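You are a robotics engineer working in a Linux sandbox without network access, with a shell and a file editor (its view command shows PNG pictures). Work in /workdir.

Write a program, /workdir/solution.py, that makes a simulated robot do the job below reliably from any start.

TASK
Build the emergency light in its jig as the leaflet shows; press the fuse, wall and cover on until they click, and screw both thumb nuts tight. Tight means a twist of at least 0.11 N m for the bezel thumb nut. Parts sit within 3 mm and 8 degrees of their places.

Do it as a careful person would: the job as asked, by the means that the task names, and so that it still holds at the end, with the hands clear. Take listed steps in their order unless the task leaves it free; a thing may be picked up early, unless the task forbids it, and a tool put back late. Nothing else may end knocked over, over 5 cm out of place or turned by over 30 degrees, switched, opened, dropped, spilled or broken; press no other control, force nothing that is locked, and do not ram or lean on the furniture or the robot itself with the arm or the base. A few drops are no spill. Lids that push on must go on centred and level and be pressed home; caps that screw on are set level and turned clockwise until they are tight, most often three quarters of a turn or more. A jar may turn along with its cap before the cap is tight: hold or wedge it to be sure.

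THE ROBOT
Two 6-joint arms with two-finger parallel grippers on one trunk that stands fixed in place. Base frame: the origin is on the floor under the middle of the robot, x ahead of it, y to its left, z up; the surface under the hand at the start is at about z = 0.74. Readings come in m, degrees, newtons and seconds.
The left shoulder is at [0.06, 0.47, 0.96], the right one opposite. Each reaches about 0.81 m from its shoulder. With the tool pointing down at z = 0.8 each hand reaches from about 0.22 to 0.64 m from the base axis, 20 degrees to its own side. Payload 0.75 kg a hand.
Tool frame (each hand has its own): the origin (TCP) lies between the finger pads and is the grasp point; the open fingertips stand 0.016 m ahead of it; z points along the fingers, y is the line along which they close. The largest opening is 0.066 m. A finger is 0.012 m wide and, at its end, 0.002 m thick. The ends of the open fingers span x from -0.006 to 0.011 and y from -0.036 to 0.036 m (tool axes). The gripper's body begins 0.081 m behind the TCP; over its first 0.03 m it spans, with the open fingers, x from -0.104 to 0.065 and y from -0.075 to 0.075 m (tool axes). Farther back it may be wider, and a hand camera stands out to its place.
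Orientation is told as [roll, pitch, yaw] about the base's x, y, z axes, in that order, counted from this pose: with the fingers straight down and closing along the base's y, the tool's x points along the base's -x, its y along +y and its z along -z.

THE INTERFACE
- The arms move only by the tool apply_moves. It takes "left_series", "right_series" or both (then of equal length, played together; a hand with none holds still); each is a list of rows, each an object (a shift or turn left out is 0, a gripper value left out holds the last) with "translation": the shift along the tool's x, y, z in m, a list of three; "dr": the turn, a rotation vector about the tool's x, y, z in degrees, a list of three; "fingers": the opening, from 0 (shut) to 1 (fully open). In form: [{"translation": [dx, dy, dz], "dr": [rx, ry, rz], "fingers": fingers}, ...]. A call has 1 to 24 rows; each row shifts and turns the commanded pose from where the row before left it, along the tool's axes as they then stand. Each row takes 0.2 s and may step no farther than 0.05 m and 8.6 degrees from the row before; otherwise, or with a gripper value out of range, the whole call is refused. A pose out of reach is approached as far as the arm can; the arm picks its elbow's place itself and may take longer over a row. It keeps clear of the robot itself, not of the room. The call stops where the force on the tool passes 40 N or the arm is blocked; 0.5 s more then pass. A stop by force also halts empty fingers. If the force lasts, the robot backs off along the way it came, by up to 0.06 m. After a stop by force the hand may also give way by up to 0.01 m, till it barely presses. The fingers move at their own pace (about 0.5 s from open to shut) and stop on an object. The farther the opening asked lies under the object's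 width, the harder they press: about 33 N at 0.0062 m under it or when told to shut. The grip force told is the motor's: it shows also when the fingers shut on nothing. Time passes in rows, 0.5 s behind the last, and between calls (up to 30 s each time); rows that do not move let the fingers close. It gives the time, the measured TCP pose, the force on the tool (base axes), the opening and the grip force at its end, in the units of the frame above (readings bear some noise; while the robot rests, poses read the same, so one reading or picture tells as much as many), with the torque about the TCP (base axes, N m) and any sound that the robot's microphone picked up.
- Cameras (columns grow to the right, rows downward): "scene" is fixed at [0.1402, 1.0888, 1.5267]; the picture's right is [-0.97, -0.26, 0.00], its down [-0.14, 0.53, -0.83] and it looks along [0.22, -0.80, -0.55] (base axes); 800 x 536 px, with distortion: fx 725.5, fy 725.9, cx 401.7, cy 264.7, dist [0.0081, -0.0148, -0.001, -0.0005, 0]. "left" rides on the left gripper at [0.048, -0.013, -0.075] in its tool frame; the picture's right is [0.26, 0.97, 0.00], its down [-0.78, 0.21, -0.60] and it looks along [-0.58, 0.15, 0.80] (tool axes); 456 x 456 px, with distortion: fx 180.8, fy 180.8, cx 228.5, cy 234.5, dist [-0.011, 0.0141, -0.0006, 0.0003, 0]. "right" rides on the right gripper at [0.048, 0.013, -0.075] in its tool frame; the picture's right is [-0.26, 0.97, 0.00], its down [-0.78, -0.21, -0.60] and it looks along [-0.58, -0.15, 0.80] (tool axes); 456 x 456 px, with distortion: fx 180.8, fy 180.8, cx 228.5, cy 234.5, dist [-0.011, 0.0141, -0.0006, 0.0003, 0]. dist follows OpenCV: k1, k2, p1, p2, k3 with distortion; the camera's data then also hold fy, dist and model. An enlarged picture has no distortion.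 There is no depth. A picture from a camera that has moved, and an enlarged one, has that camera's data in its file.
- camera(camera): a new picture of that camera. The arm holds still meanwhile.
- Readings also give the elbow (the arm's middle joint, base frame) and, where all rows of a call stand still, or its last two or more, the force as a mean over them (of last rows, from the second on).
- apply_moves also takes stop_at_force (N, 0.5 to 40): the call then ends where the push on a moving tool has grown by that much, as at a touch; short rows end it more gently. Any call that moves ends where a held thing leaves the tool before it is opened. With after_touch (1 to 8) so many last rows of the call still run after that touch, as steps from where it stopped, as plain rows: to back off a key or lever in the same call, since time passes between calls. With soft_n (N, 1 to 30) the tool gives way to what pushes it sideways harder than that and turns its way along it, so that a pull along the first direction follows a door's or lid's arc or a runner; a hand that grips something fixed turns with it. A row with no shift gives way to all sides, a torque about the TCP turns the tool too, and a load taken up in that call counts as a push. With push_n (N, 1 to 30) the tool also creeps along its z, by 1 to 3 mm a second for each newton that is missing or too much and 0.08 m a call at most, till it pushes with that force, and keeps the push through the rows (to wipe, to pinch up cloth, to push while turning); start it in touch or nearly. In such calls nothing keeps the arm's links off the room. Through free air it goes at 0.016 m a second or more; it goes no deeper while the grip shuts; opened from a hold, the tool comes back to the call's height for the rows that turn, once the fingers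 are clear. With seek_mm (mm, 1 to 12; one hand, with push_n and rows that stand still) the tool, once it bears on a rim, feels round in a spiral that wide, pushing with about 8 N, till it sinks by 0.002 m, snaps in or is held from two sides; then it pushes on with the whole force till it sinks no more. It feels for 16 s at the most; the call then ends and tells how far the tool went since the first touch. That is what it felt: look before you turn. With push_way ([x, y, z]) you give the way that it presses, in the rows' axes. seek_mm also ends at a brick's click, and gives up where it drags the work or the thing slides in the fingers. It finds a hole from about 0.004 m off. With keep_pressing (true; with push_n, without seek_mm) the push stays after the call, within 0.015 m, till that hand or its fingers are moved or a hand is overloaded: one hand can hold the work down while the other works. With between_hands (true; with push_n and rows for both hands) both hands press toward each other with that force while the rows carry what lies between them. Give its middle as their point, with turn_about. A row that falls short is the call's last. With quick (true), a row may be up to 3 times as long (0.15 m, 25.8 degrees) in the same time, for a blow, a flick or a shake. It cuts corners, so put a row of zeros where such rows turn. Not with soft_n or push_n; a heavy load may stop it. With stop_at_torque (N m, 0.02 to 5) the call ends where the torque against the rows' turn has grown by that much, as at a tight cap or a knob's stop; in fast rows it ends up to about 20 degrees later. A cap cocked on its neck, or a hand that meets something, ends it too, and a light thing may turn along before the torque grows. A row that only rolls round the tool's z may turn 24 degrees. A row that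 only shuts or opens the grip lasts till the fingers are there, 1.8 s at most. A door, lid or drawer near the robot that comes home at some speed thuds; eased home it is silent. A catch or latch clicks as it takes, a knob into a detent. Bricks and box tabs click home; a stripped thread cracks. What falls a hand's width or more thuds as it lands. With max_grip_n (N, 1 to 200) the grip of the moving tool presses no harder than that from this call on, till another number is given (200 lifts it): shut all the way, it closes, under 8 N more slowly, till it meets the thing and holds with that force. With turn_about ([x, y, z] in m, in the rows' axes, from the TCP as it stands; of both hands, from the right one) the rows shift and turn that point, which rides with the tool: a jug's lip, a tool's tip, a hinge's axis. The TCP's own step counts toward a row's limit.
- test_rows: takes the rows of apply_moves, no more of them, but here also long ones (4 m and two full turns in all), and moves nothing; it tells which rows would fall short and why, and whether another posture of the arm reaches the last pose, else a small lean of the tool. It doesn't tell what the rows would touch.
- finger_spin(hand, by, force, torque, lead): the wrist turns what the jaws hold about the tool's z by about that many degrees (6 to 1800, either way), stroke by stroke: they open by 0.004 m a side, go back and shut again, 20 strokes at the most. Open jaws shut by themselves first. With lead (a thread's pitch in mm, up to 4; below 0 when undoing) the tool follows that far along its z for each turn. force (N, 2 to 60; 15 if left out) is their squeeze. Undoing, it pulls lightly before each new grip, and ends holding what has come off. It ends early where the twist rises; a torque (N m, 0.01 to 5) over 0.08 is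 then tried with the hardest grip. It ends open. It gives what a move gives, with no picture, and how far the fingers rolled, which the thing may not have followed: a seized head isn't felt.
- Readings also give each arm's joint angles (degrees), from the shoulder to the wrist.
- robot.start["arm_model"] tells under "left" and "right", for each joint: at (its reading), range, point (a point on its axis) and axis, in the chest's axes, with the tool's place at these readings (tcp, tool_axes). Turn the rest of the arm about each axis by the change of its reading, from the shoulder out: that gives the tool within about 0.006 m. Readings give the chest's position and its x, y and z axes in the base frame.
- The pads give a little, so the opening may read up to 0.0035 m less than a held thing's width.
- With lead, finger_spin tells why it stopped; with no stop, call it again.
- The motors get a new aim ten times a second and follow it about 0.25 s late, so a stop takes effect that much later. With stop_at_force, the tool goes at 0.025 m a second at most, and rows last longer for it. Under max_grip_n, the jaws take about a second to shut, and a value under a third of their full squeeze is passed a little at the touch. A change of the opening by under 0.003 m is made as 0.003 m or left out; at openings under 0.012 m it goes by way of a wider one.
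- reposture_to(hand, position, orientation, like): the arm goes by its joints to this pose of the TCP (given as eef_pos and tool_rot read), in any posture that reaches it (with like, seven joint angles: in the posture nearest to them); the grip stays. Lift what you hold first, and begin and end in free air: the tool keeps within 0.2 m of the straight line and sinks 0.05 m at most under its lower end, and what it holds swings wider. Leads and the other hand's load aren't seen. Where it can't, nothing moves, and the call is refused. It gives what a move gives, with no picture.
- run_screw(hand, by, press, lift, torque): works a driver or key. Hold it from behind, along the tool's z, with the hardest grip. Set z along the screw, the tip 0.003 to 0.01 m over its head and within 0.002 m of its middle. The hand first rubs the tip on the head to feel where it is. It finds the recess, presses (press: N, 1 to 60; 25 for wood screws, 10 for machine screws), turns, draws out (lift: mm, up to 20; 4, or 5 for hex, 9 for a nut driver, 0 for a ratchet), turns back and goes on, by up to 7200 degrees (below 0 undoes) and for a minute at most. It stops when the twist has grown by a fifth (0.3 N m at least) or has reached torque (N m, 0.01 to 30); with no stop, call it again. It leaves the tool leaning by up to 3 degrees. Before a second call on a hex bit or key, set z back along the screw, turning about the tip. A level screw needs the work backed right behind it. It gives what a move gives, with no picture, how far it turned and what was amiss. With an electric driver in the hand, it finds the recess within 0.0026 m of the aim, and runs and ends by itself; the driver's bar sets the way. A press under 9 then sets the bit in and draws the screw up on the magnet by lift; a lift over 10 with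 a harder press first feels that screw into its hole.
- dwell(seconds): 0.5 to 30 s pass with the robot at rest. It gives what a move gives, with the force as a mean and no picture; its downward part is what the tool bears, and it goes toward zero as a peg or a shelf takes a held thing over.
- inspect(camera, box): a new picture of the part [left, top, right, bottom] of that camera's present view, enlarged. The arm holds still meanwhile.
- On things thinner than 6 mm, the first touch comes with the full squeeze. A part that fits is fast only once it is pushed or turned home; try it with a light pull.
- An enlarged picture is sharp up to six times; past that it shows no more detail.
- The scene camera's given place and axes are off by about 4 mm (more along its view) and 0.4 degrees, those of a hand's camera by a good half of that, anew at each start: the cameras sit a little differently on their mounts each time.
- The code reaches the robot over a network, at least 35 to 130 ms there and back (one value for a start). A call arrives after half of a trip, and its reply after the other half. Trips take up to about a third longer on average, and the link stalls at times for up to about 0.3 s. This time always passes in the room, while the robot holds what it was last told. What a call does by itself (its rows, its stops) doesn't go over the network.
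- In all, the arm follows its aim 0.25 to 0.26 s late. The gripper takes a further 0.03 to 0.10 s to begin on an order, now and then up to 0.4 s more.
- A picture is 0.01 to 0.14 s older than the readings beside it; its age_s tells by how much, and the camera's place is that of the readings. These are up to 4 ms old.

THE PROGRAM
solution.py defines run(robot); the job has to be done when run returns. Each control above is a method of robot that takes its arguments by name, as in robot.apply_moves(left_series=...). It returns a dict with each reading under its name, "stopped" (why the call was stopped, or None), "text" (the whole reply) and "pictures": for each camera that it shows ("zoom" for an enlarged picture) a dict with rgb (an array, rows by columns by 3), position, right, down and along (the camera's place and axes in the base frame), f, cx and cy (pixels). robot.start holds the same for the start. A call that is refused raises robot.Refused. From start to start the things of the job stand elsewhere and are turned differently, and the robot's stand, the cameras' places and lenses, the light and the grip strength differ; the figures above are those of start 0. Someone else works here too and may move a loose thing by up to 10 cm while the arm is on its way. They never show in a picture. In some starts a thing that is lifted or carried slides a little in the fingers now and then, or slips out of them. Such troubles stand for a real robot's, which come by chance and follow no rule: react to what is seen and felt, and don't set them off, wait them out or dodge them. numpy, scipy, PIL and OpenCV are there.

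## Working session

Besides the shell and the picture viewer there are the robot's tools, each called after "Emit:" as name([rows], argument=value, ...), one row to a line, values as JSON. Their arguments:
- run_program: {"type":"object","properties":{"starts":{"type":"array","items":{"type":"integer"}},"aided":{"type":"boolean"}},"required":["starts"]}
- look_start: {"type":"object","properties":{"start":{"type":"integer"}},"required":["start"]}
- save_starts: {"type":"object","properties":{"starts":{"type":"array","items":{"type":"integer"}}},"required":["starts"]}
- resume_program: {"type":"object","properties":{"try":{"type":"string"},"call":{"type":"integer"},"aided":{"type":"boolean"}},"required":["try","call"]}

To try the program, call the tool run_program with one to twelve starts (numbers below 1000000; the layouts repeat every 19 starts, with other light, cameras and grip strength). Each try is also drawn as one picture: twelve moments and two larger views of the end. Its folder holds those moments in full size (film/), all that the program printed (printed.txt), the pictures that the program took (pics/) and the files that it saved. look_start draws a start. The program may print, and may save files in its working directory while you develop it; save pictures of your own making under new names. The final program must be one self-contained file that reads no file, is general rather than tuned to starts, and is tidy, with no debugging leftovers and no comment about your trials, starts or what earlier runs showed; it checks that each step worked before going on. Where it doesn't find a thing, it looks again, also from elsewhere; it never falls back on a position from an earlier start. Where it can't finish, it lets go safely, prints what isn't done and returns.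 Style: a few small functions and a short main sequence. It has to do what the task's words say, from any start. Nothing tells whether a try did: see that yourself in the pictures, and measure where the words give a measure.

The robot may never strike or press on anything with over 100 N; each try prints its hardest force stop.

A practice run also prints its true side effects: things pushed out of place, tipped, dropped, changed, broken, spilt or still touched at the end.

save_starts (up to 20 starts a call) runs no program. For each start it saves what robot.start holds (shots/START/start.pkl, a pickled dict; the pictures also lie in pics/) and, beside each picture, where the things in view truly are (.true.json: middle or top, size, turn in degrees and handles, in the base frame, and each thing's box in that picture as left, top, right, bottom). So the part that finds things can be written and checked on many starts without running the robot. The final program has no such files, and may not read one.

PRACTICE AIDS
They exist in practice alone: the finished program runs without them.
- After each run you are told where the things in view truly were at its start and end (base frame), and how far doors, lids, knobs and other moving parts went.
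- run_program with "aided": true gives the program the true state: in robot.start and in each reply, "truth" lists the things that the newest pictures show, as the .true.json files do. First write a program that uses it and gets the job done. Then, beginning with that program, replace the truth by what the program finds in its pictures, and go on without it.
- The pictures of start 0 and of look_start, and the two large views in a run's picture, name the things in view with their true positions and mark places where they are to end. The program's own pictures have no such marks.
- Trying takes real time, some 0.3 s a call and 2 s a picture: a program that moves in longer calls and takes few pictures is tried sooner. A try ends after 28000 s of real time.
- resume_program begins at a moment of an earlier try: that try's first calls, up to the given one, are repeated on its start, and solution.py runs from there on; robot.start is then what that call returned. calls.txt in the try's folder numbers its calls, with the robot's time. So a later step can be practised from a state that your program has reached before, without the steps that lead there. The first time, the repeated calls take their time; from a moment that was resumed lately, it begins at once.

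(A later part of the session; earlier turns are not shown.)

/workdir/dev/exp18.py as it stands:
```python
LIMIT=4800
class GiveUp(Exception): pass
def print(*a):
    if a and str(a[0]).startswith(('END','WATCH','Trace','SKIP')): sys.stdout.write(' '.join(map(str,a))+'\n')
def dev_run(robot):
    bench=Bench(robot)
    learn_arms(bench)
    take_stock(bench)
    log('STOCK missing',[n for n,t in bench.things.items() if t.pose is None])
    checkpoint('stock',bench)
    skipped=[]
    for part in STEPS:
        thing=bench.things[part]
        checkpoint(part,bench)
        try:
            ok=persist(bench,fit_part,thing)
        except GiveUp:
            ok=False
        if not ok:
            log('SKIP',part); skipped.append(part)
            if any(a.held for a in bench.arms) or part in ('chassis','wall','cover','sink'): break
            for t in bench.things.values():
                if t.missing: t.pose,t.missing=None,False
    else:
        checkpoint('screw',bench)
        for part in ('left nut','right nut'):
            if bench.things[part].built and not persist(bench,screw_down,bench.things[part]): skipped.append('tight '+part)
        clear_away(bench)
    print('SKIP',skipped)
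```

```bash
cd /workdir && for s in 21 24 34 29 32 37; do echo "== $s"; grep "STROKES\|stroke \|RESULT.*nut" runs/034_start$s/log.txt | awk '/STROKES|RESULT/{printf "\n%s\n",$0; k++} /stroke /{printf "%s/%s ",$6,$8}' | sed 's/  */ /g; s/0\././g' | cut -c1-420 | grep -v "^$" | head -8; echo; done
```

```text
== 21
[704 1154] RESULT left nut [-.55 -.5 .76 .32 -.61 .01] False
[727 1187] RESULT right nut [-.11 .31 3.95 .38 -.31 .16] False
[756 1224] RESULT right nut [-.53 .27 1.2 .15 -.37 -. ] False
[756 1224] STROKES left nut left cost 3.5 lean 20 119.99999999999997
.1/6.4 .06/6.1 .06/6.1 .1/5.7 .09/5.7 .08/5.4 .1/5.4 .12/4.9 .13/4.9 .07/4.3 .08/4.3 .08/3.9 .09/3.9 .09/3.3 .11/3.3 .09/2.7 .04/2.7 .08/2.3 .16/2.3 .34/1.8 .37/1.8 .29/1.6 
[867 1471] STROKES right nut right cost 3.1 lean 10 119.99999999999997
.03/7.4 -.01/7.3 .0/7.3 .06/6.9 .08/6.9 .03/6.5 .04/6.5 .03/6.0 .07/6.0 .03/5.4 .04/5.4 .06/4.9 .04/4.9 .06/4.3 -.02/4.3 .04/3.9 .04/3.9 .05/3.4 .08/3.4 .22/3.0 .24/3.0 .28/2.7 .27/2.7 .28/2.6 
[987 1728] STROKES right nut right cost 3.1 lean 10 119.99999999999997

== 24
[689 1058] RESULT left nut [-.24 -.25 2.28 .22 -.29 .03] False
[724 1111] RESULT right nut [-.21 -.12 .92 .25 -.01 .01] False
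[724 1111] STROKES left nut left cost 3.4 lean 20 119.99999999999997
.09/7.3 .11/7.2 .13/7.2 .11/6.7 .12/6.7 .11/6.4 .09/6.4 .11/6.0 .09/6.0 .05/5.5 .13/5.5 .1/4.9 .09/4.9 .12/4.5 .16/4.5 .12/3.8 .1/3.8 .11/3.3 .12/3.3 .33/2.9 .31/2.9 .31/2.7 .3/2.7 .29/2.6 
[843 1364] STROKES left nut left cost 3.4 lean 20 119.99999999999997
.08/2.6 
[859 1389] STROKES left nut left cost 3.4 lean 20 119.99999999999997
.11/2.6 .31/2.7 .26/2.7 .28/2.7 .27/2.7 .3/2.4 .28/2.4 .36/2.2 .3/2.2 .36/2.5 .34/2.5 .34/2.5 .35/2.5 .32/2.6 .34/2.6 .27/2.5 .26/2.5 .28/2.5 .26/2.5 .24/2.6 .27/2.6 .25/2.7 .18/2.7 .28/2.5 

== 34
[790 1307] RESULT left nut [-.23 -.17 .88 .05 -.01 .01] False
[817 1349] RESULT right nut [-.22 .05 1. .2 -.23 .01] False
[817 1349] STROKES left nut right cost 4.5 lean 25 9.00000000000001
.03/7.4 .09/7.1 .08/7.1 .05/6.9 .09/6.9 .09/6.5 .11/6.5 .07/6.0 .08/6.0 .1/5.7 .06/5.7 .07/5.4 .06/5.4 .11/4.9 .1/4.9 .11/4.7 .05/4.7 .09/4.1 .05/4.1 .11/3.7 .05/3.7 .05/3.4 .05/3.4 .08/3.0 .12/3.0 .25/2.6 .26/2.6 .32/2.5 .29/2.5 .27/2.3 .3/2.3 
[969 1628] STROKES left nut right cost 4.4 lean 25 9.00000000000001
.05/2.4 .25/2.2 .22/2.2 .25/2.2 .23/2.2 .23/2.2 .22/2.2 .19/2.4 .25/2.4 .19/2.2 .21/2.2 .24/2.4 .16/2.4 .25/2.2 .25/2.2 .31/2.1 .27/2.1 .25/2.2 .33/2.2 .34/2.3 .31/2.3 .25/2.2 .27/2.2 .27/2.4 .31/2.4 .29/2.5 .25/2.5 .27/2.5 .29/2.5 .26/2.5 .23/2.5 
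[1119 1903] STROKES left nut right cost 4.4 lean 25 9.00000000000001
.03/2.8 .22/2.4 .24/2.4 .22/2.5 .23/2.5 .27/2.6 .21/2.6 .25/2.3 .21/2.3 .26/2.4 .25/2.4 .25/2.3 .24/2.3 .24/2.3 .25/2.3 .28/2.4 .28/2.4 .31/2.3 .27/2.3 .28/2.3 .27/2.3 .29/2.4 .32/2.4 .24/2.4 .31/2.4 .3/2.4 .26/2.4 .3/2.5 .28/2.5 .32/2.3 .31/2.3 

== 29
[790 1239] RESULT left nut [-.55 .19 .64 -.84 -.56 . ] False
[811 1270] RESULT right nut [-.69 .89 1.24 -.89 -.51 .01] False
[811 1270] STROKES left nut left cost 3.1 lean 10 119.99999999999997
.02/4.7 .06/4.5 .01/4.5 .02/4.1 .04/4.1 .05/3.7 .07/3.7 .02/3.1 .02/3.1 .08/2.6 .02/2.6 .05/2.2 -.01/2.2 .04/1.6 .04/1.6 .0/1.0 .03/1.0 .02/.6 .11/.6 .22/.1 .29/.1 .3/.1 
[922 1503] STROKES right nut right cost 3.2 lean 15 119.99999999999997
.06/5.9 .07/5.7 .07/5.7 -.01/5.4 .0/5.4 .04/5.4 .06/5.4 .06/4.6 .09/4.6 .07/4.0 .08/4.0 .07/4.0 .07/4.0 .09/3.0 .11/3.0 .06/2.5 .05/2.5 .06/1.9 .13/1.9 .24/1.4 .27/1.4 .31/1.2 

== 32
[808 1334] RESULT left nut [-.29 .04 .83 .06 -.23 .01] False
[832 1370] RESULT right nut [-.09 .12 .45 . .04 .02] False
[832 1370] STROKES left nut right cost 4.9 lean 30 9.00000000000001
.12/5.5 .12/5.5 .11/5.5 .08/5.1 .12/5.1 .12/4.7 .18/4.7 .12/4.4 .09/4.4 .09/3.9 .12/3.9 .1/3.4 .11/3.4 .13/3.0 .15/3.0 .16/3.0 .1/3.0 .12/2.5 .09/2.5 .12/2.1 .11/2.1 .13/1.6 .16/1.6 .11/1.2 .16/1.2 .26/1.0 .32/1.0 .29/.9 
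[974 1638] STROKES right nut right cost 3.1 lean 10 119.99999999999997
.07/5.3 .08/5.3 .08/5.3 .07/4.8 .06/4.8 .03/4.5 .06/4.5 .07/4.0 .07/4.0 .08/3.4 .06/3.4 .05/2.9 .07/2.9 .02/2.4 .05/2.4 .07/1.8 .05/1.8 .08/1.3 .11/1.3 .3/.8 .26/.8 .26/.6 

== 37
[654 1090] RESULT left nut [ .11 -.46 .45 .13 . . ] False
[675 1120] RESULT right nut [ .1 .08 .26 .05 .14 -.01] False
[675 1120] STROKES left nut left cost 3.3 lean 15 119.99999999999997
.06/5.5 .13/5.3 .07/5.3 .09/4.8 .07/4.8 .07/4.4 .08/4.4 .06/3.9 .09/3.9 .06/3.7 .07/3.7 .06/3.1 .07/3.1 .04/2.3 .08/2.3 .06/2.0 .13/2.0 .06/1.5 .09/1.5 .31/1.2 .34/1.2 .32/.8 
[782 1356] STROKES right nut right cost 4.7 lean 25 9.00000000000001
.06/4.9 .08/5.2 .08/5.2 .06/4.7 .07/4.7 .03/4.2 .08/4.2 .1/3.8 .06/3.8 .0/3.5 .1/3.5 .09/3.0 .1/3.0 .1/2.8 .11/2.8 .06/2.5 .09/2.5 .08/1.8 .09/1.8 .07/1.5 .03/1.5 .09/1.0 .08/1.0 .07/.7 .09/.7 .25/.4 .27/.4 .3/.1 
```

```bash
cd /workdir && n=$(grep -n "PLAN wall" runs/034_start19/log.txt | head -1 | cut -d: -f1); tail -n +$n runs/034_start19/log.txt | grep "RESULT\|press\|spread\|TEXT\|INSERT\|truth" | sed 's/array(//g;s/  */ /g' | cut -c1-190 | head -40
```

```text
[300 502] INSERT wall 0.9609732665924184 attempt 0
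[304 506] truth ([474., 20., 787.]), 'yaw', -90.0, 'tilt', 0, [0.759, 0.815]) ([474., 20., 767.]), 'yaw', -90.0, 'tilt', 0, [0.752, 0.782])
[313 523] spread 61.199999999999996 [ 0.28 -1.47 3.04 -0.43 -0.72 -0.06]
[314 524] press 8 [479.7 17.79 825.7 ] [-2.1, 2.1, 9.1] 61.199999999999996
[315 525] press 13 [479.41 17.81 825.63] [9.4, -6.9, 15.4] 61.400000000000006
[316 527] press 18 [479.41 17.91 825.52] [7.7, -5.6, 21.0] 61.400000000000006
[317 528] press 22 [479.41 17.92 825.44] [1.1, -1.2, 21.4] 61.400000000000006
[318 529] TEXT apply_moves ['heard: snap'] 'snap'
[318 529] press 25 [479.4 17.6 824.73] [-8.1, 6.7, 21.7] 61.400000000000006
[322 533] truth ([474., 20., 786.]), 'yaw', -90.0, 'tilt', 0, [0.758, 0.814]) ([474., 20., 767.]), 'yaw', -90.0, 'tilt', 0, [0.752, 0.782])
[322 533] RESULT wall [ 0.22 0.03 -0.13 -0.23 0.14 0.06] True
[342 572] INSERT socket -1.0332911666432665 attempt 0
[346 577] truth ([474., -44., 797.]), 'yaw', 0.0, 'tilt', 0, [0.78, 0.814]) ([474., 20., 767.]), 'yaw', -90.0, 'tilt', 0, [0.752, 0.782])
[346 577] RESULT socket [ 0.21 0.3 -0.01 0.04 0.1 -0.02] False
[366 613] INSERT switch -0.07371903676562397 attempt 0
[370 618] truth ([443., -8., 797.]), 'yaw', -90.0, 'tilt', 0, [0.78, 0.814]) ([474., 20., 767.]), 'yaw', -90.0, 'tilt', 0, [0.752, 0.782])
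[370 618] RESULT switch [ 0.03 -0.28 -0.01 -0.13 -0. -0.25] False
[397 666] INSERT cover 4.121284339910744 attempt 0
[401 671] truth ([475., 19., 855.]), 'yaw', -91.0, 'tilt', 3, [0.811, 0.899]) ([474., 20., 767.]), 'yaw', -90.0, 'tilt', 0, [0.752, 0.782])
[408 683] press 8 [478.38 16.74 846.3 ] [0.5, -0.8, 12.8] 0.0
[409 684] press 13 [478.18 16.93 846.19] [5.8, -5.9, 17.3] 0.0
[410 686] press 18 [477.98 17.12 846.16] [-5.8, 5.9, 18.9] 0.0
[411 687] press 22 [477.78 17.21 846.23] [-4.9, 6.3, 22.0] 0.0
[412 688] press 25 [477.68 17.31 845.92] [-5.9, 6.5, 24.5] 0.0
[413 689] press 28 [477.66 17.29 845.9 ] [-7.3, 6.9, 26.2] 0.0
[414 690] press 28 [477.66 17.29 845.8 ] [-0.6, 0.1, 28.1] 0.0
[418 694] truth ([474., 20., 853.]), 'yaw', -90.0, 'tilt', 0, [0.811, 0.894]) ([474., 20., 767.]), 'yaw', -90.0, 'tilt', 0, [0.752, 0.782])
[423 702] press 8 [478.55 17.25 844.23] [3.0, -4.1, 11.8] 0.0
[424 703] press 13 [478.36 17.46 844.22] [3.8, -3.9, 16.0] 0.0
[425 705] TEXT apply_moves ['heard: snap'] 'snap'
[425 705] press 18 [478.06 17.95 843.2 ] [5.1, -7.0, 17.8] 0.0
[429 708] truth ([474., 20., 851.]), 'yaw', -90.0, 'tilt', 0, [0.81, 0.893]) ([474., 20., 767.]), 'yaw', -90.0, 'tilt', 0, [0.752, 0.782])
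[434 716] press 8 [477.77 16.98 843.24] [-1.5, 2.2, 10.5] 0.0
[435 718] press 13 [477.78 17.19 843.24] [2.1, -3.0, 15.1] 0.0
[436 719] press 18 [477.7 17.21 843.25] [4.5, -4.8, 20.1] 0.0
[437 720] press 22 [477.7 17.41 843.25] [6.8, -6.7, 22.4] 0.0
[438 721] press 25 [477.83 17.43 843.25] [4.5, -4.2, 25.3] 0.0
[439 722] press 28 [477.83 17.44 843.16] [13.4, -14.4, 31.1] 0.0
[440 724] press 28 [477.83 17.44 843.16] [6.0, -5.7, 29.5] 0.0
[444 728] truth ([474., 20., 851.]), 'yaw', -90.0, 'tilt', 0, [0.81, 0.893]) ([474., 20., 767.]), 'yaw', -90.0, 'tilt', 0, [0.752, 0.782])
```

```bash
cd /workdir; wc -l src/*.py dev/harness.py dev/exp18.py; cat src/a_geom.py src/b_vision.py
```

```text
  127 src/a_geom.py
  245 src/b_vision.py
  174 src/c_parts.py
  130 src/d_chain.py
  202 src/e_arm.py
  279 src/f_bench.py
  121 src/g_plan.py
  228 src/h_work.py
   82 src/i_main.py
  137 dev/harness.py
   29 dev/exp18.py
 1754 total
from collections import namedtuple
from contextlib import suppress
from functools import lru_cache

import cv2
import numpy as np
from scipy.spatial.transform import Rotation


# ---------------------------------------------------------------- poses (4 x 4, mm and degrees)

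def pose(x=0., y=0., z=0., yaw=0., rot=None):
    T = np.eye(4)
    T[:3, :3] = Rotation.from_euler('z', yaw, degrees=True).as_matrix() if rot is None else rot
    T[:3, 3] = x, y, z
    return T


def twist(v):
    """The pose of a shift v[:3] and a rotation vector v[3:]."""
    return pose(*v[:3], rot=Rotation.from_rotvec(v[3:], degrees=True).as_matrix())


def untwist(T):
    return np.r_[T[:3, 3], Rotation.from_matrix(T[:3, :3]).as_rotvec(degrees=True)]


def moved(T, points):
    return np.asarray(points, float) @ T[:3, :3].T + T[:3, 3]


def raised(T, height):
    return pose(z=height) @ T


def gap_between(A, B):
    """The shift of B from A and its turn, both in the base's axes."""
    return np.r_[B[:3, 3] - A[:3, 3], untwist(B @ inv(A))[3:]]


def carried(cov, X):
    """The covariance of a twist of the frame X, told for the frame that X is given in."""
    R = X[:3, :3]
    A = np.block([[R, np.radians(np.cross(X[:3, 3], R.T).T)], [0 * R, R]])
    return A @ cov @ A.T


def yaw_of(T):
    return np.degrees(np.arctan2(T[1, 0], T[0, 0]))


def wrap(angle):
    return (angle + 180) % 360 - 180


def unit(v):
    return v / (np.linalg.norm(v, axis=-1, keepdims=True) + 1e-12)


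inv, norm = np.linalg.inv, np.linalg.norm


# ---------------------------------------------------------------- shapes

def rect(w, d, r=0., r_right=None):
    """A counter-clockwise outline with rounded corners."""
    if not r and not r_right:
        return np.array([[w, d], [-w, d], [-w, -d], [w, -d]]) / 2
    r_right = r if r_right is None else r_right
    points = []
    for k, (sx, sy, q) in enumerate([(1, 1, r_right), (-1, 1, r), (-1, -1, r), (1, -1, r_right)]):
        a = np.radians(90 * k + np.linspace(0, 90, 10 if q else 1))
        points.append(np.c_[sx * (w / 2 - q) + q * np.cos(a), sy * (d / 2 - q) + q * np.sin(a)])
    return np.vstack(points)


def disc(d, n=36):
    a = np.arange(n) * 2 * np.pi / n
    return np.c_[np.cos(a), np.sin(a)] * d / 2


class Shape:
    """Triangles that hide things, and edges with the normals of the faces on both sides."""

    def __init__(self, tris, edges, normals):
        self.tris, self.edges, self.normals = tris, edges, normals

    def __add__(self, other):
        return Shape(*(np.concatenate(p) for p in zip(vars(self).values(), vars(other).values())))

    def at(self, T):
        return Shape(moved(T, self.tris), moved(T, self.edges), self.normals @ T[:3, :3].T)

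    def hiding_only(self):
        return Shape(self.tris, self.edges[:0], self.normals[:0])

    def corners(self):
        return np.unique(np.r_[self.tris.reshape(-1, 3), self.edges[:, 0]].round(1), axis=0)


NOTHING = Shape(np.zeros((0, 3, 3)), np.zeros((0, 2, 3)), np.zeros((0, 2, 3)))


def loft(rings, x=0., y=0.):
    """The surface through (outline, height) rings; an outline of None closes it."""
    full = next(o for o, _ in rings if o is not None)
    V = np.array([np.c_[(0 * full + full.mean(0) if o is None else o) + (x, y), z + np.zeros(len(full))]
                  for o, z in rings])
    W = np.roll(V, -1, 1)
    N = unit(np.cross(W[1:] - V[:-1], V[1:] - W[:-1]))
    padded = np.pad(N, ((1, 1), (0, 0), (0, 0)))
    tris = np.r_[np.stack([V[:-1], W[:-1], W[1:]], 2), np.stack([V[:-1], W[1:], V[1:]], 2)]
    edges = np.r_[np.stack([V, W], 2), np.stack([W[:-1], W[1:]], 2)]
    normals = np.r_[np.stack([padded[:-1], padded[1:]], 2), np.stack([N, np.roll(N, -1, 1)], 2)]
    return Shape(tris.reshape(-1, 3, 3), edges.reshape(-1, 2, 3), normals.reshape(-1, 2, 3))


def block(outline, z0, z1, x=0., y=0.):
    return loft([(None, z0), (outline, z0), (outline, z1), (None, z1)], x, y)


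def tube(outer, inner, z0, z1, x=0., y=0.):
    return loft([(outer, z0), (outer, z1), (inner, z1), (inner, z0)], x, y)


def lathe(profile, x=0., y=0.):
    return loft([(disc(d) if d else None, z) for d, z in profile], x, y)


# ---------------------------------------------------------------- fitting shapes to pictures

class View:
    """An enlarged picture, the pose of its camera, and the fingers that stand in its way (camera axes)."""

    def __init__(self, picture, camera, fingers=NOTHING):
        self.rgb, self.camera, self.fingers = picture['rgb'], camera, fingers
        self.f, self.centre = picture['f'], np.array([picture['cx'], picture['cy']])
        self.size = np.array(self.rgb.shape[1::-1])
        self.tone = cv2.GaussianBlur(np.log(self.rgb.astype(np.float32) + 25), (0, 0), max(0.8, self.f / 800))

    def pixels(self, P):
        return P[..., :2] / np.maximum(P[..., 2:], 1) * self.f + self.centre


def grain(tone, mask=None):
    """For each pixel, a vector of up to unit length at twice the angle of the edge there."""
    gx, gy = cv2.Sobel(tone, -1, 1, 0), cv2.Sobel(tone, -1, 0, 1)
    power = (gx * gx + gy * gy).sum(2)
    power += 8 * np.median(power if mask is None else power[mask]) + 1e-6
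    return np.dstack([(gx * gx - gy * gy).sum(2) / power, (2 * gx * gy).sum(2) / power])


def doubled(normal):
    return np.stack([normal[..., 0] ** 2 - normal[..., 1] ** 2, 2 * normal[..., 0] * normal[..., 1]], -1).astype(np.float32)


def hidden(P, tris):
    """Which points (camera axes) lie behind the triangles."""
    a, b, c = tris.transpose(1, 0, 2)
    volume = np.einsum('ij,ij->i', a, np.cross(b, c))
    front = volume < -1e-6
    dual = np.stack([np.cross(b, c), np.cross(c, a), np.cross(a, b)])[:, front] / volume[front, None]
    u, v, w = dual.astype(np.float32) @ P.T.astype(np.float32)
    return ((u >= 0) & (v >= 0) & (w >= 0) & (u + v + w > 1 + 0.5 / norm(P, axis=1))).any(0)


def edge_points(view, shape, T, others=NOTHING, most=700):
    """Points on the edges that the camera sees of the shape at T (camera axes), with their directions."""
    seen = shape.at(T)
    facing = np.einsum('ijk,ik->ij', seen.normals, seen.edges.mean(1)) < 0
    sharp = np.einsum('ij,ij->i', seen.normals[:, 0], seen.normals[:, 1]) < 0.9
    keep = (facing[:, 0] != facing[:, 1]) | (sharp & facing.any(1))
    keep = np.flatnonzero(keep & (seen.edges[..., 2].min(1) > 5))
    length = norm(np.diff(view.pixels(seen.edges[keep]), axis=1)[:, 0], axis=1)
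    ends = np.cumsum(length)
    marks = np.arange(2, length.sum(), max(4, length.sum() / 6000))
    k = np.searchsorted(ends, marks)
    edges = shape.edges[keep[k]]
    way = edges[:, 1] - edges[:, 0]
    P = edges[:, 1] - way * ((ends[k] - marks) / length[k])[:, None]
    uv = view.pixels(moved(T, P))
    k = np.flatnonzero(((uv > 4) & (uv < view.size - 5)).all(1))
    k = k[::1 + len(k) // (3 * most)]
    k = k[~hidden(moved(T, P[k]), np.r_[seen.tris, others.tris, view.fingers.tris])]
    return P[k], unit(way[k])


def project_edges(view, T, P, way):
    uv = view.pixels(moved(T, P))
    along = unit(view.pixels(moved(T, P + 0.1 * way)) - uv)
    return uv, np.c_[-along[:, 1], along[:, 0]]


def edge_candidates(view, uv, normal, reach):
    """Offsets along each normal at which the picture has an edge, and how clear that edge is (0 to 1)."""
    steps = np.arange(-reach - 2, reach + 3.)
    across = uv[:, None] + normal[:, None] * steps[:, None]
    along = np.c_[normal[:, 1], -normal[:, 0]][:, None]
    profile = sum(cv2.remap(view.tone, (across + s * along).astype(np.float32), None, cv2.INTER_LINEAR,
                            borderMode=cv2.BORDER_REPLICATE) for s in (-3, -1.5, 0, 1.5, 3)) / 5
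    slope = norm(profile[:, 2:] - profile[:, :-2], axis=2)
    before, here, after = slope[:, :-2], slope[:, 1:-1], slope[:, 2:]
    peak = (here > before) & (here >= after)
    offset = steps[2:-2] + peak * 0.5 * (before - after) / np.minimum(before - 2 * here + after, -1e-9)
    floor = np.maximum(3 * np.percentile(slope, 25), 0.15 * slope.max(1, keepdims=True))
    return offset, peak * here ** 3 / (here ** 3 + floor ** 3 + 1e-12)


def edge_jacobian(view, T, P, normal):
    """How far each edge point moves along its normal with a twist of the shape about its origin."""
    Q = moved(T, P)
    g = np.c_[normal, -(normal * Q[:, :2]).sum(1) / Q[:, 2]] * view.f / Q[:, 2:] @ T[:3, :3]
    return np.c_[g, np.radians(np.cross(P, g))]


def spread(shift, turn):
    """The covariance of a twist, from the deviations along and about the three axes."""
    return np.diag(np.r_[np.broadcast_to(shift, 3), np.broadcast_to(turn, 3)] ** 2.)


def likely_twists(view, T, P, way, cov, blur, count):
    """The twists, drawn from cov, that bring the most edge points onto edges of the picture."""
    field = cv2.GaussianBlur(grain(view.tone), (0, 0), blur)
    P, way = P[::1 + len(P) // 120], way[::1 + len(P) // 120]
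    wanted, rng = doubled(project_edges(view, T, P, way)[1]), np.random.default_rng(0)
    root = np.linalg.cholesky(cov)

    def score(x):
        Q = P @ Rotation.from_rotvec(x[:, 3:], degrees=True).as_matrix().transpose(0, 2, 1) + x[:, None, :3]
        found = cv2.remap(field, view.pixels(moved(T, Q)).astype(np.float32), None, cv2.INTER_LINEAR)
        return (found * wanted).sum(2).mean(1)

    draws = np.r_[np.zeros((1, 6)), rng.normal(0, 1.1, (2500, 6))]
    marks, best = score(draws @ root.T) * np.exp(-(draws ** 2).sum(1) / 100), []
    for _ in range(count):
        top = draws[marks.argmax()]
        marks[norm((draws - top) @ root.T @ edge_jacobian(view, T, P, project_edges(view, T, P, way)[1]).T, axis=1)
              < 2 * blur * np.sqrt(len(P))] = -1
        for step in (0.4, 0.2):
            near = np.r_[[top], top + rng.normal(0, step, (200, 6))]
            top = near[score(near @ root.T).argmax()]
        best.append(root @ top)
    return best


def settle_edges(view, T, P, way, cov, x, widths):
    """Draws the edge points onto the picture's edges. Gives the twist, its weight and the share of edges met."""
    prior = inv(cov)
    for width in widths:
        here = T @ twist(x)
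        uv, normal = project_edges(view, here, P, way)
        offset, clear = edge_candidates(view, uv, normal, int(3 * width + 2))
        J, step = edge_jacobian(view, here, P, normal), np.zeros(6)
        for _ in range(5):
            miss = offset - (J @ step)[:, None]
            met = clear * np.exp(-(miss / width) ** 2 / 2)
            w = met / (met.sum(1, keepdims=True) + 0.2) / (width ** 2 * max(5, len(P) / 60))
            weight = (J.T * w.sum(1)) @ J
            step += np.linalg.solve(weight + prior, J.T @ (w * miss).sum(1) - prior @ (x + step))
        x = untwist(twist(x) @ twist(step))
    return x, weight, met.max(1).mean()


Fit = namedtuple('Fit', 'pose weight match points')


def fit(view, shape, T, cov, others=NOTHING, tries=3):
    """The pose of a shape that is thought to be at T, give or take cov."""
    to_camera = inv(view.camera)
    seen, others = to_camera @ T, others.at(to_camera)
    P, way = edge_points(view, shape, seen, others)
    if len(P) < 25:
        return Fit(T, np.zeros((6, 6)), 0., 0)
    J = edge_jacobian(view, seen, P, project_edges(view, seen, P, way)[1])
    doubt = np.sqrt(((J @ cov) * J).sum(1).mean())
    finest = max(0.9, 0.3 * view.f / moved(seen, P)[:, 2].mean())
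    blur = max(doubt / 7, finest)
    guesses = likely_twists(view, seen, P, way, cov, blur, tries) if doubt > 2 * finest else [np.zeros(6)]
    trials = [settle_edges(view, seen, P, way, cov, x, np.geomspace(1.5 * blur, finest, 4)) for x in guesses]
    x = max(trials, key=lambda t: t[2] - t[0] @ np.linalg.solve(cov, t[0]) / 300)[0]
    P, way = edge_points(view, shape, seen @ twist(x), others)
    if len(P) < 25:
        return Fit(T, np.zeros((6, 6)), 0., 0)
    x, weight, match = settle_edges(view, seen, P, way, cov, x, [1.5 * finest, finest, finest])
    return Fit(T @ twist(x), weight, match, len(P))


# ---------------------------------------------------------------- searching the bench

TABLE = 740.
BENCH = np.array([[220., -600.], [820., 500.]])


class Survey:
    """The edges in some views, laid out as seen from above."""

    def __init__(self, views, area=BENCH):
        self.views, self.area, self.sheets = views, area, [self.flatten(view) for view in views]

    @staticmethod
    def flatten(view, cell=0.6):
        eye = view.camera[:3, 3]
        rays = np.c_[(rect(*view.size) + view.size / 2 - view.centre) / view.f, np.ones(4)] @ view.camera[:3, :3].T
        corners = eye[:2] + rays[:, :2] * (eye[2] - TABLE) / np.maximum(-rays[:, 2:], 0.7)
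        low = corners.min(0)
        size = tuple(((corners.max(0) - low) / cell).astype(int))
        K = np.array([[view.f, 0, view.centre[0]], [0, view.f, view.centre[1]], [0, 0, 1]])
        warp = K @ (inv(view.camera) @ pose(*low, TABLE))[:3, [0, 1, 3]] * [cell, cell, 1]
        free = np.zeros(view.rgb.shape[:2], np.uint8)
        free[3:-3, 3:-3] = 1
        for tri in view.fingers.tris[view.fingers.tris[..., 2].min(1) > 2]:
            cv2.fillConvexPoly(free, view.pixels(tri).astype(np.int32), 0)
        tone, free = (cv2.warpPerspective(a, warp, size, flags=cv2.WARP_INVERSE_MAP | cv2.INTER_LINEAR)
                      for a in (view.tone, cv2.erode(free, np.ones((7, 7)))))
        return np.dstack([grain(tone, free > 0), np.ones_like(free)]) * free[..., None], low, cell, eye

    def erase(self, corners):
        """Takes the edges of a thing out, so that no other is seen in them."""
        for sheet, low, fine, eye in self.sheets:
            P = corners[corners[:, 2] < eye[2] - 60]
            shadow = eye[:2] + (P[:, :2] - eye[:2]) * (eye[2] - TABLE) / (eye[2] - P[:, 2:])
            hull = cv2.convexHull(((shadow - low) / fine).astype(np.int32))
            cv2.fillConvexPoly(sheet, hull, (0, 0, 0))
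            cv2.polylines(sheet, [hull], True, (0, 0, 0), int(7 / fine))

    def layer(self, z, cell):
        """The mean edge directions at height z, and how many views show each place; rows run along y."""
        total = 0
        for sheet, low, fine, eye in self.sheets:
            gain = (eye[2] - TABLE) / (eye[2] - z)
            warp = np.c_[np.eye(2) * gain, eye[:2] + (self.area[0] - eye[:2]) * gain - low] / fine
            total = total + cv2.warpAffine(sheet, warp, tuple(np.ptp(self.area, axis=0).astype(int)),
                                           flags=cv2.WARP_INVERSE_MAP | cv2.INTER_LINEAR)
        mean = cv2.GaussianBlur(total[..., :2] / np.maximum(total[..., 2:], 1), (0, 0), 0.6 * cell)
        return np.ascontiguousarray(mean[::cell, ::cell]), total[::cell, ::cell, 2]

    def room(self):
        """For each square millimetre, how far the nearest edge or unseen place is."""
        edges, shown = self.layer(TABLE + 4, 1)
        bare = (norm(cv2.GaussianBlur(edges, (0, 0), 1.5), axis=2) < 0.2) & (shown > 0.5)
        return cv2.distanceTransform(np.pad(bare[1:-1, 1:-1], 1).astype(np.uint8), cv2.DIST_L2, 3)

    def search(self, shape, yaws, count, fine=False):
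        """The poses at which the shape's level edges are met best on all its sides; yaws is the range to try."""
        above = View({'rgb': np.zeros((456, 456, 3)), 'f': 380, 'cx': 228, 'cy': 228}, pose(0, 0, 400, rot=DOWN))
        P, way = edge_points(above, shape, inv(above.camera))
        level = np.flatnonzero((abs(way[:, 2]) < 0.1) & (P[:, 2] < 100))
        radius = norm(P[level, :2], axis=1).max()
        cell = 3 if radius > 60 and not fine else 2 if radius > 30 else 1
        level = level[np.linspace(0, len(level) - 1, 200 if fine else 70).astype(int)]
        heights = 2 + 2 * np.round(P[level, 2] / 2)
        pad = int(radius / cell) + 2
        layers = {z: np.pad(self.layer(TABLE + z, cell)[0], ((pad, pad), (pad, pad), (0, 0))) for z in set(heights)}
        rows, columns = np.array(layers[heights[0]].shape[:2]) - 2 * pad
        P, way, lengthwise = P[level], way[level], abs(way[level, 0]) > abs(way[level, 1])
        _, sides, counts = np.unique(2 * lengthwise + (np.where(lengthwise, P[:, 1], P[:, 0]) > 0), False, True, True)
        best, turn = np.full((rows, columns), -1, np.float32), np.zeros((rows, columns))
        for yaw in np.arange(*yaws, np.clip(np.degrees(1.5 * cell / radius), 1.5, 15)):
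            spots = np.round(moved(pose(yaw=yaw), P)[:, :2] / cell).astype(int) + pad
            met = np.zeros((len(counts), rows, columns, 2), np.float32)
            for (i, j), z, side, wanted in zip(spots, heights, sides, -doubled(moved(pose(yaw=yaw), way))):
                met[side] += cv2.multiply(layers[z][j:j + rows, i:i + columns], (*(wanted / counts[side]).tolist(), 0, 0))
            met = met[..., 0] + met[..., 1]
            score = 0.7 * met.min(0) + 0.3 * met.mean(0)
            turn[score > best] = yaw
            best = np.maximum(best, score)
        found = []
        for _ in range(count):
            j, i = np.unravel_index(best.argmax(), best.shape)
            found.append((best[j, i], pose(*(self.area[0] + (i * cell, j * cell)), TABLE + 2, turn[j, i])))
            cv2.circle(best, (int(i), int(j)), max(pad // 2, 12 // cell), -1, -1)
        return found
```

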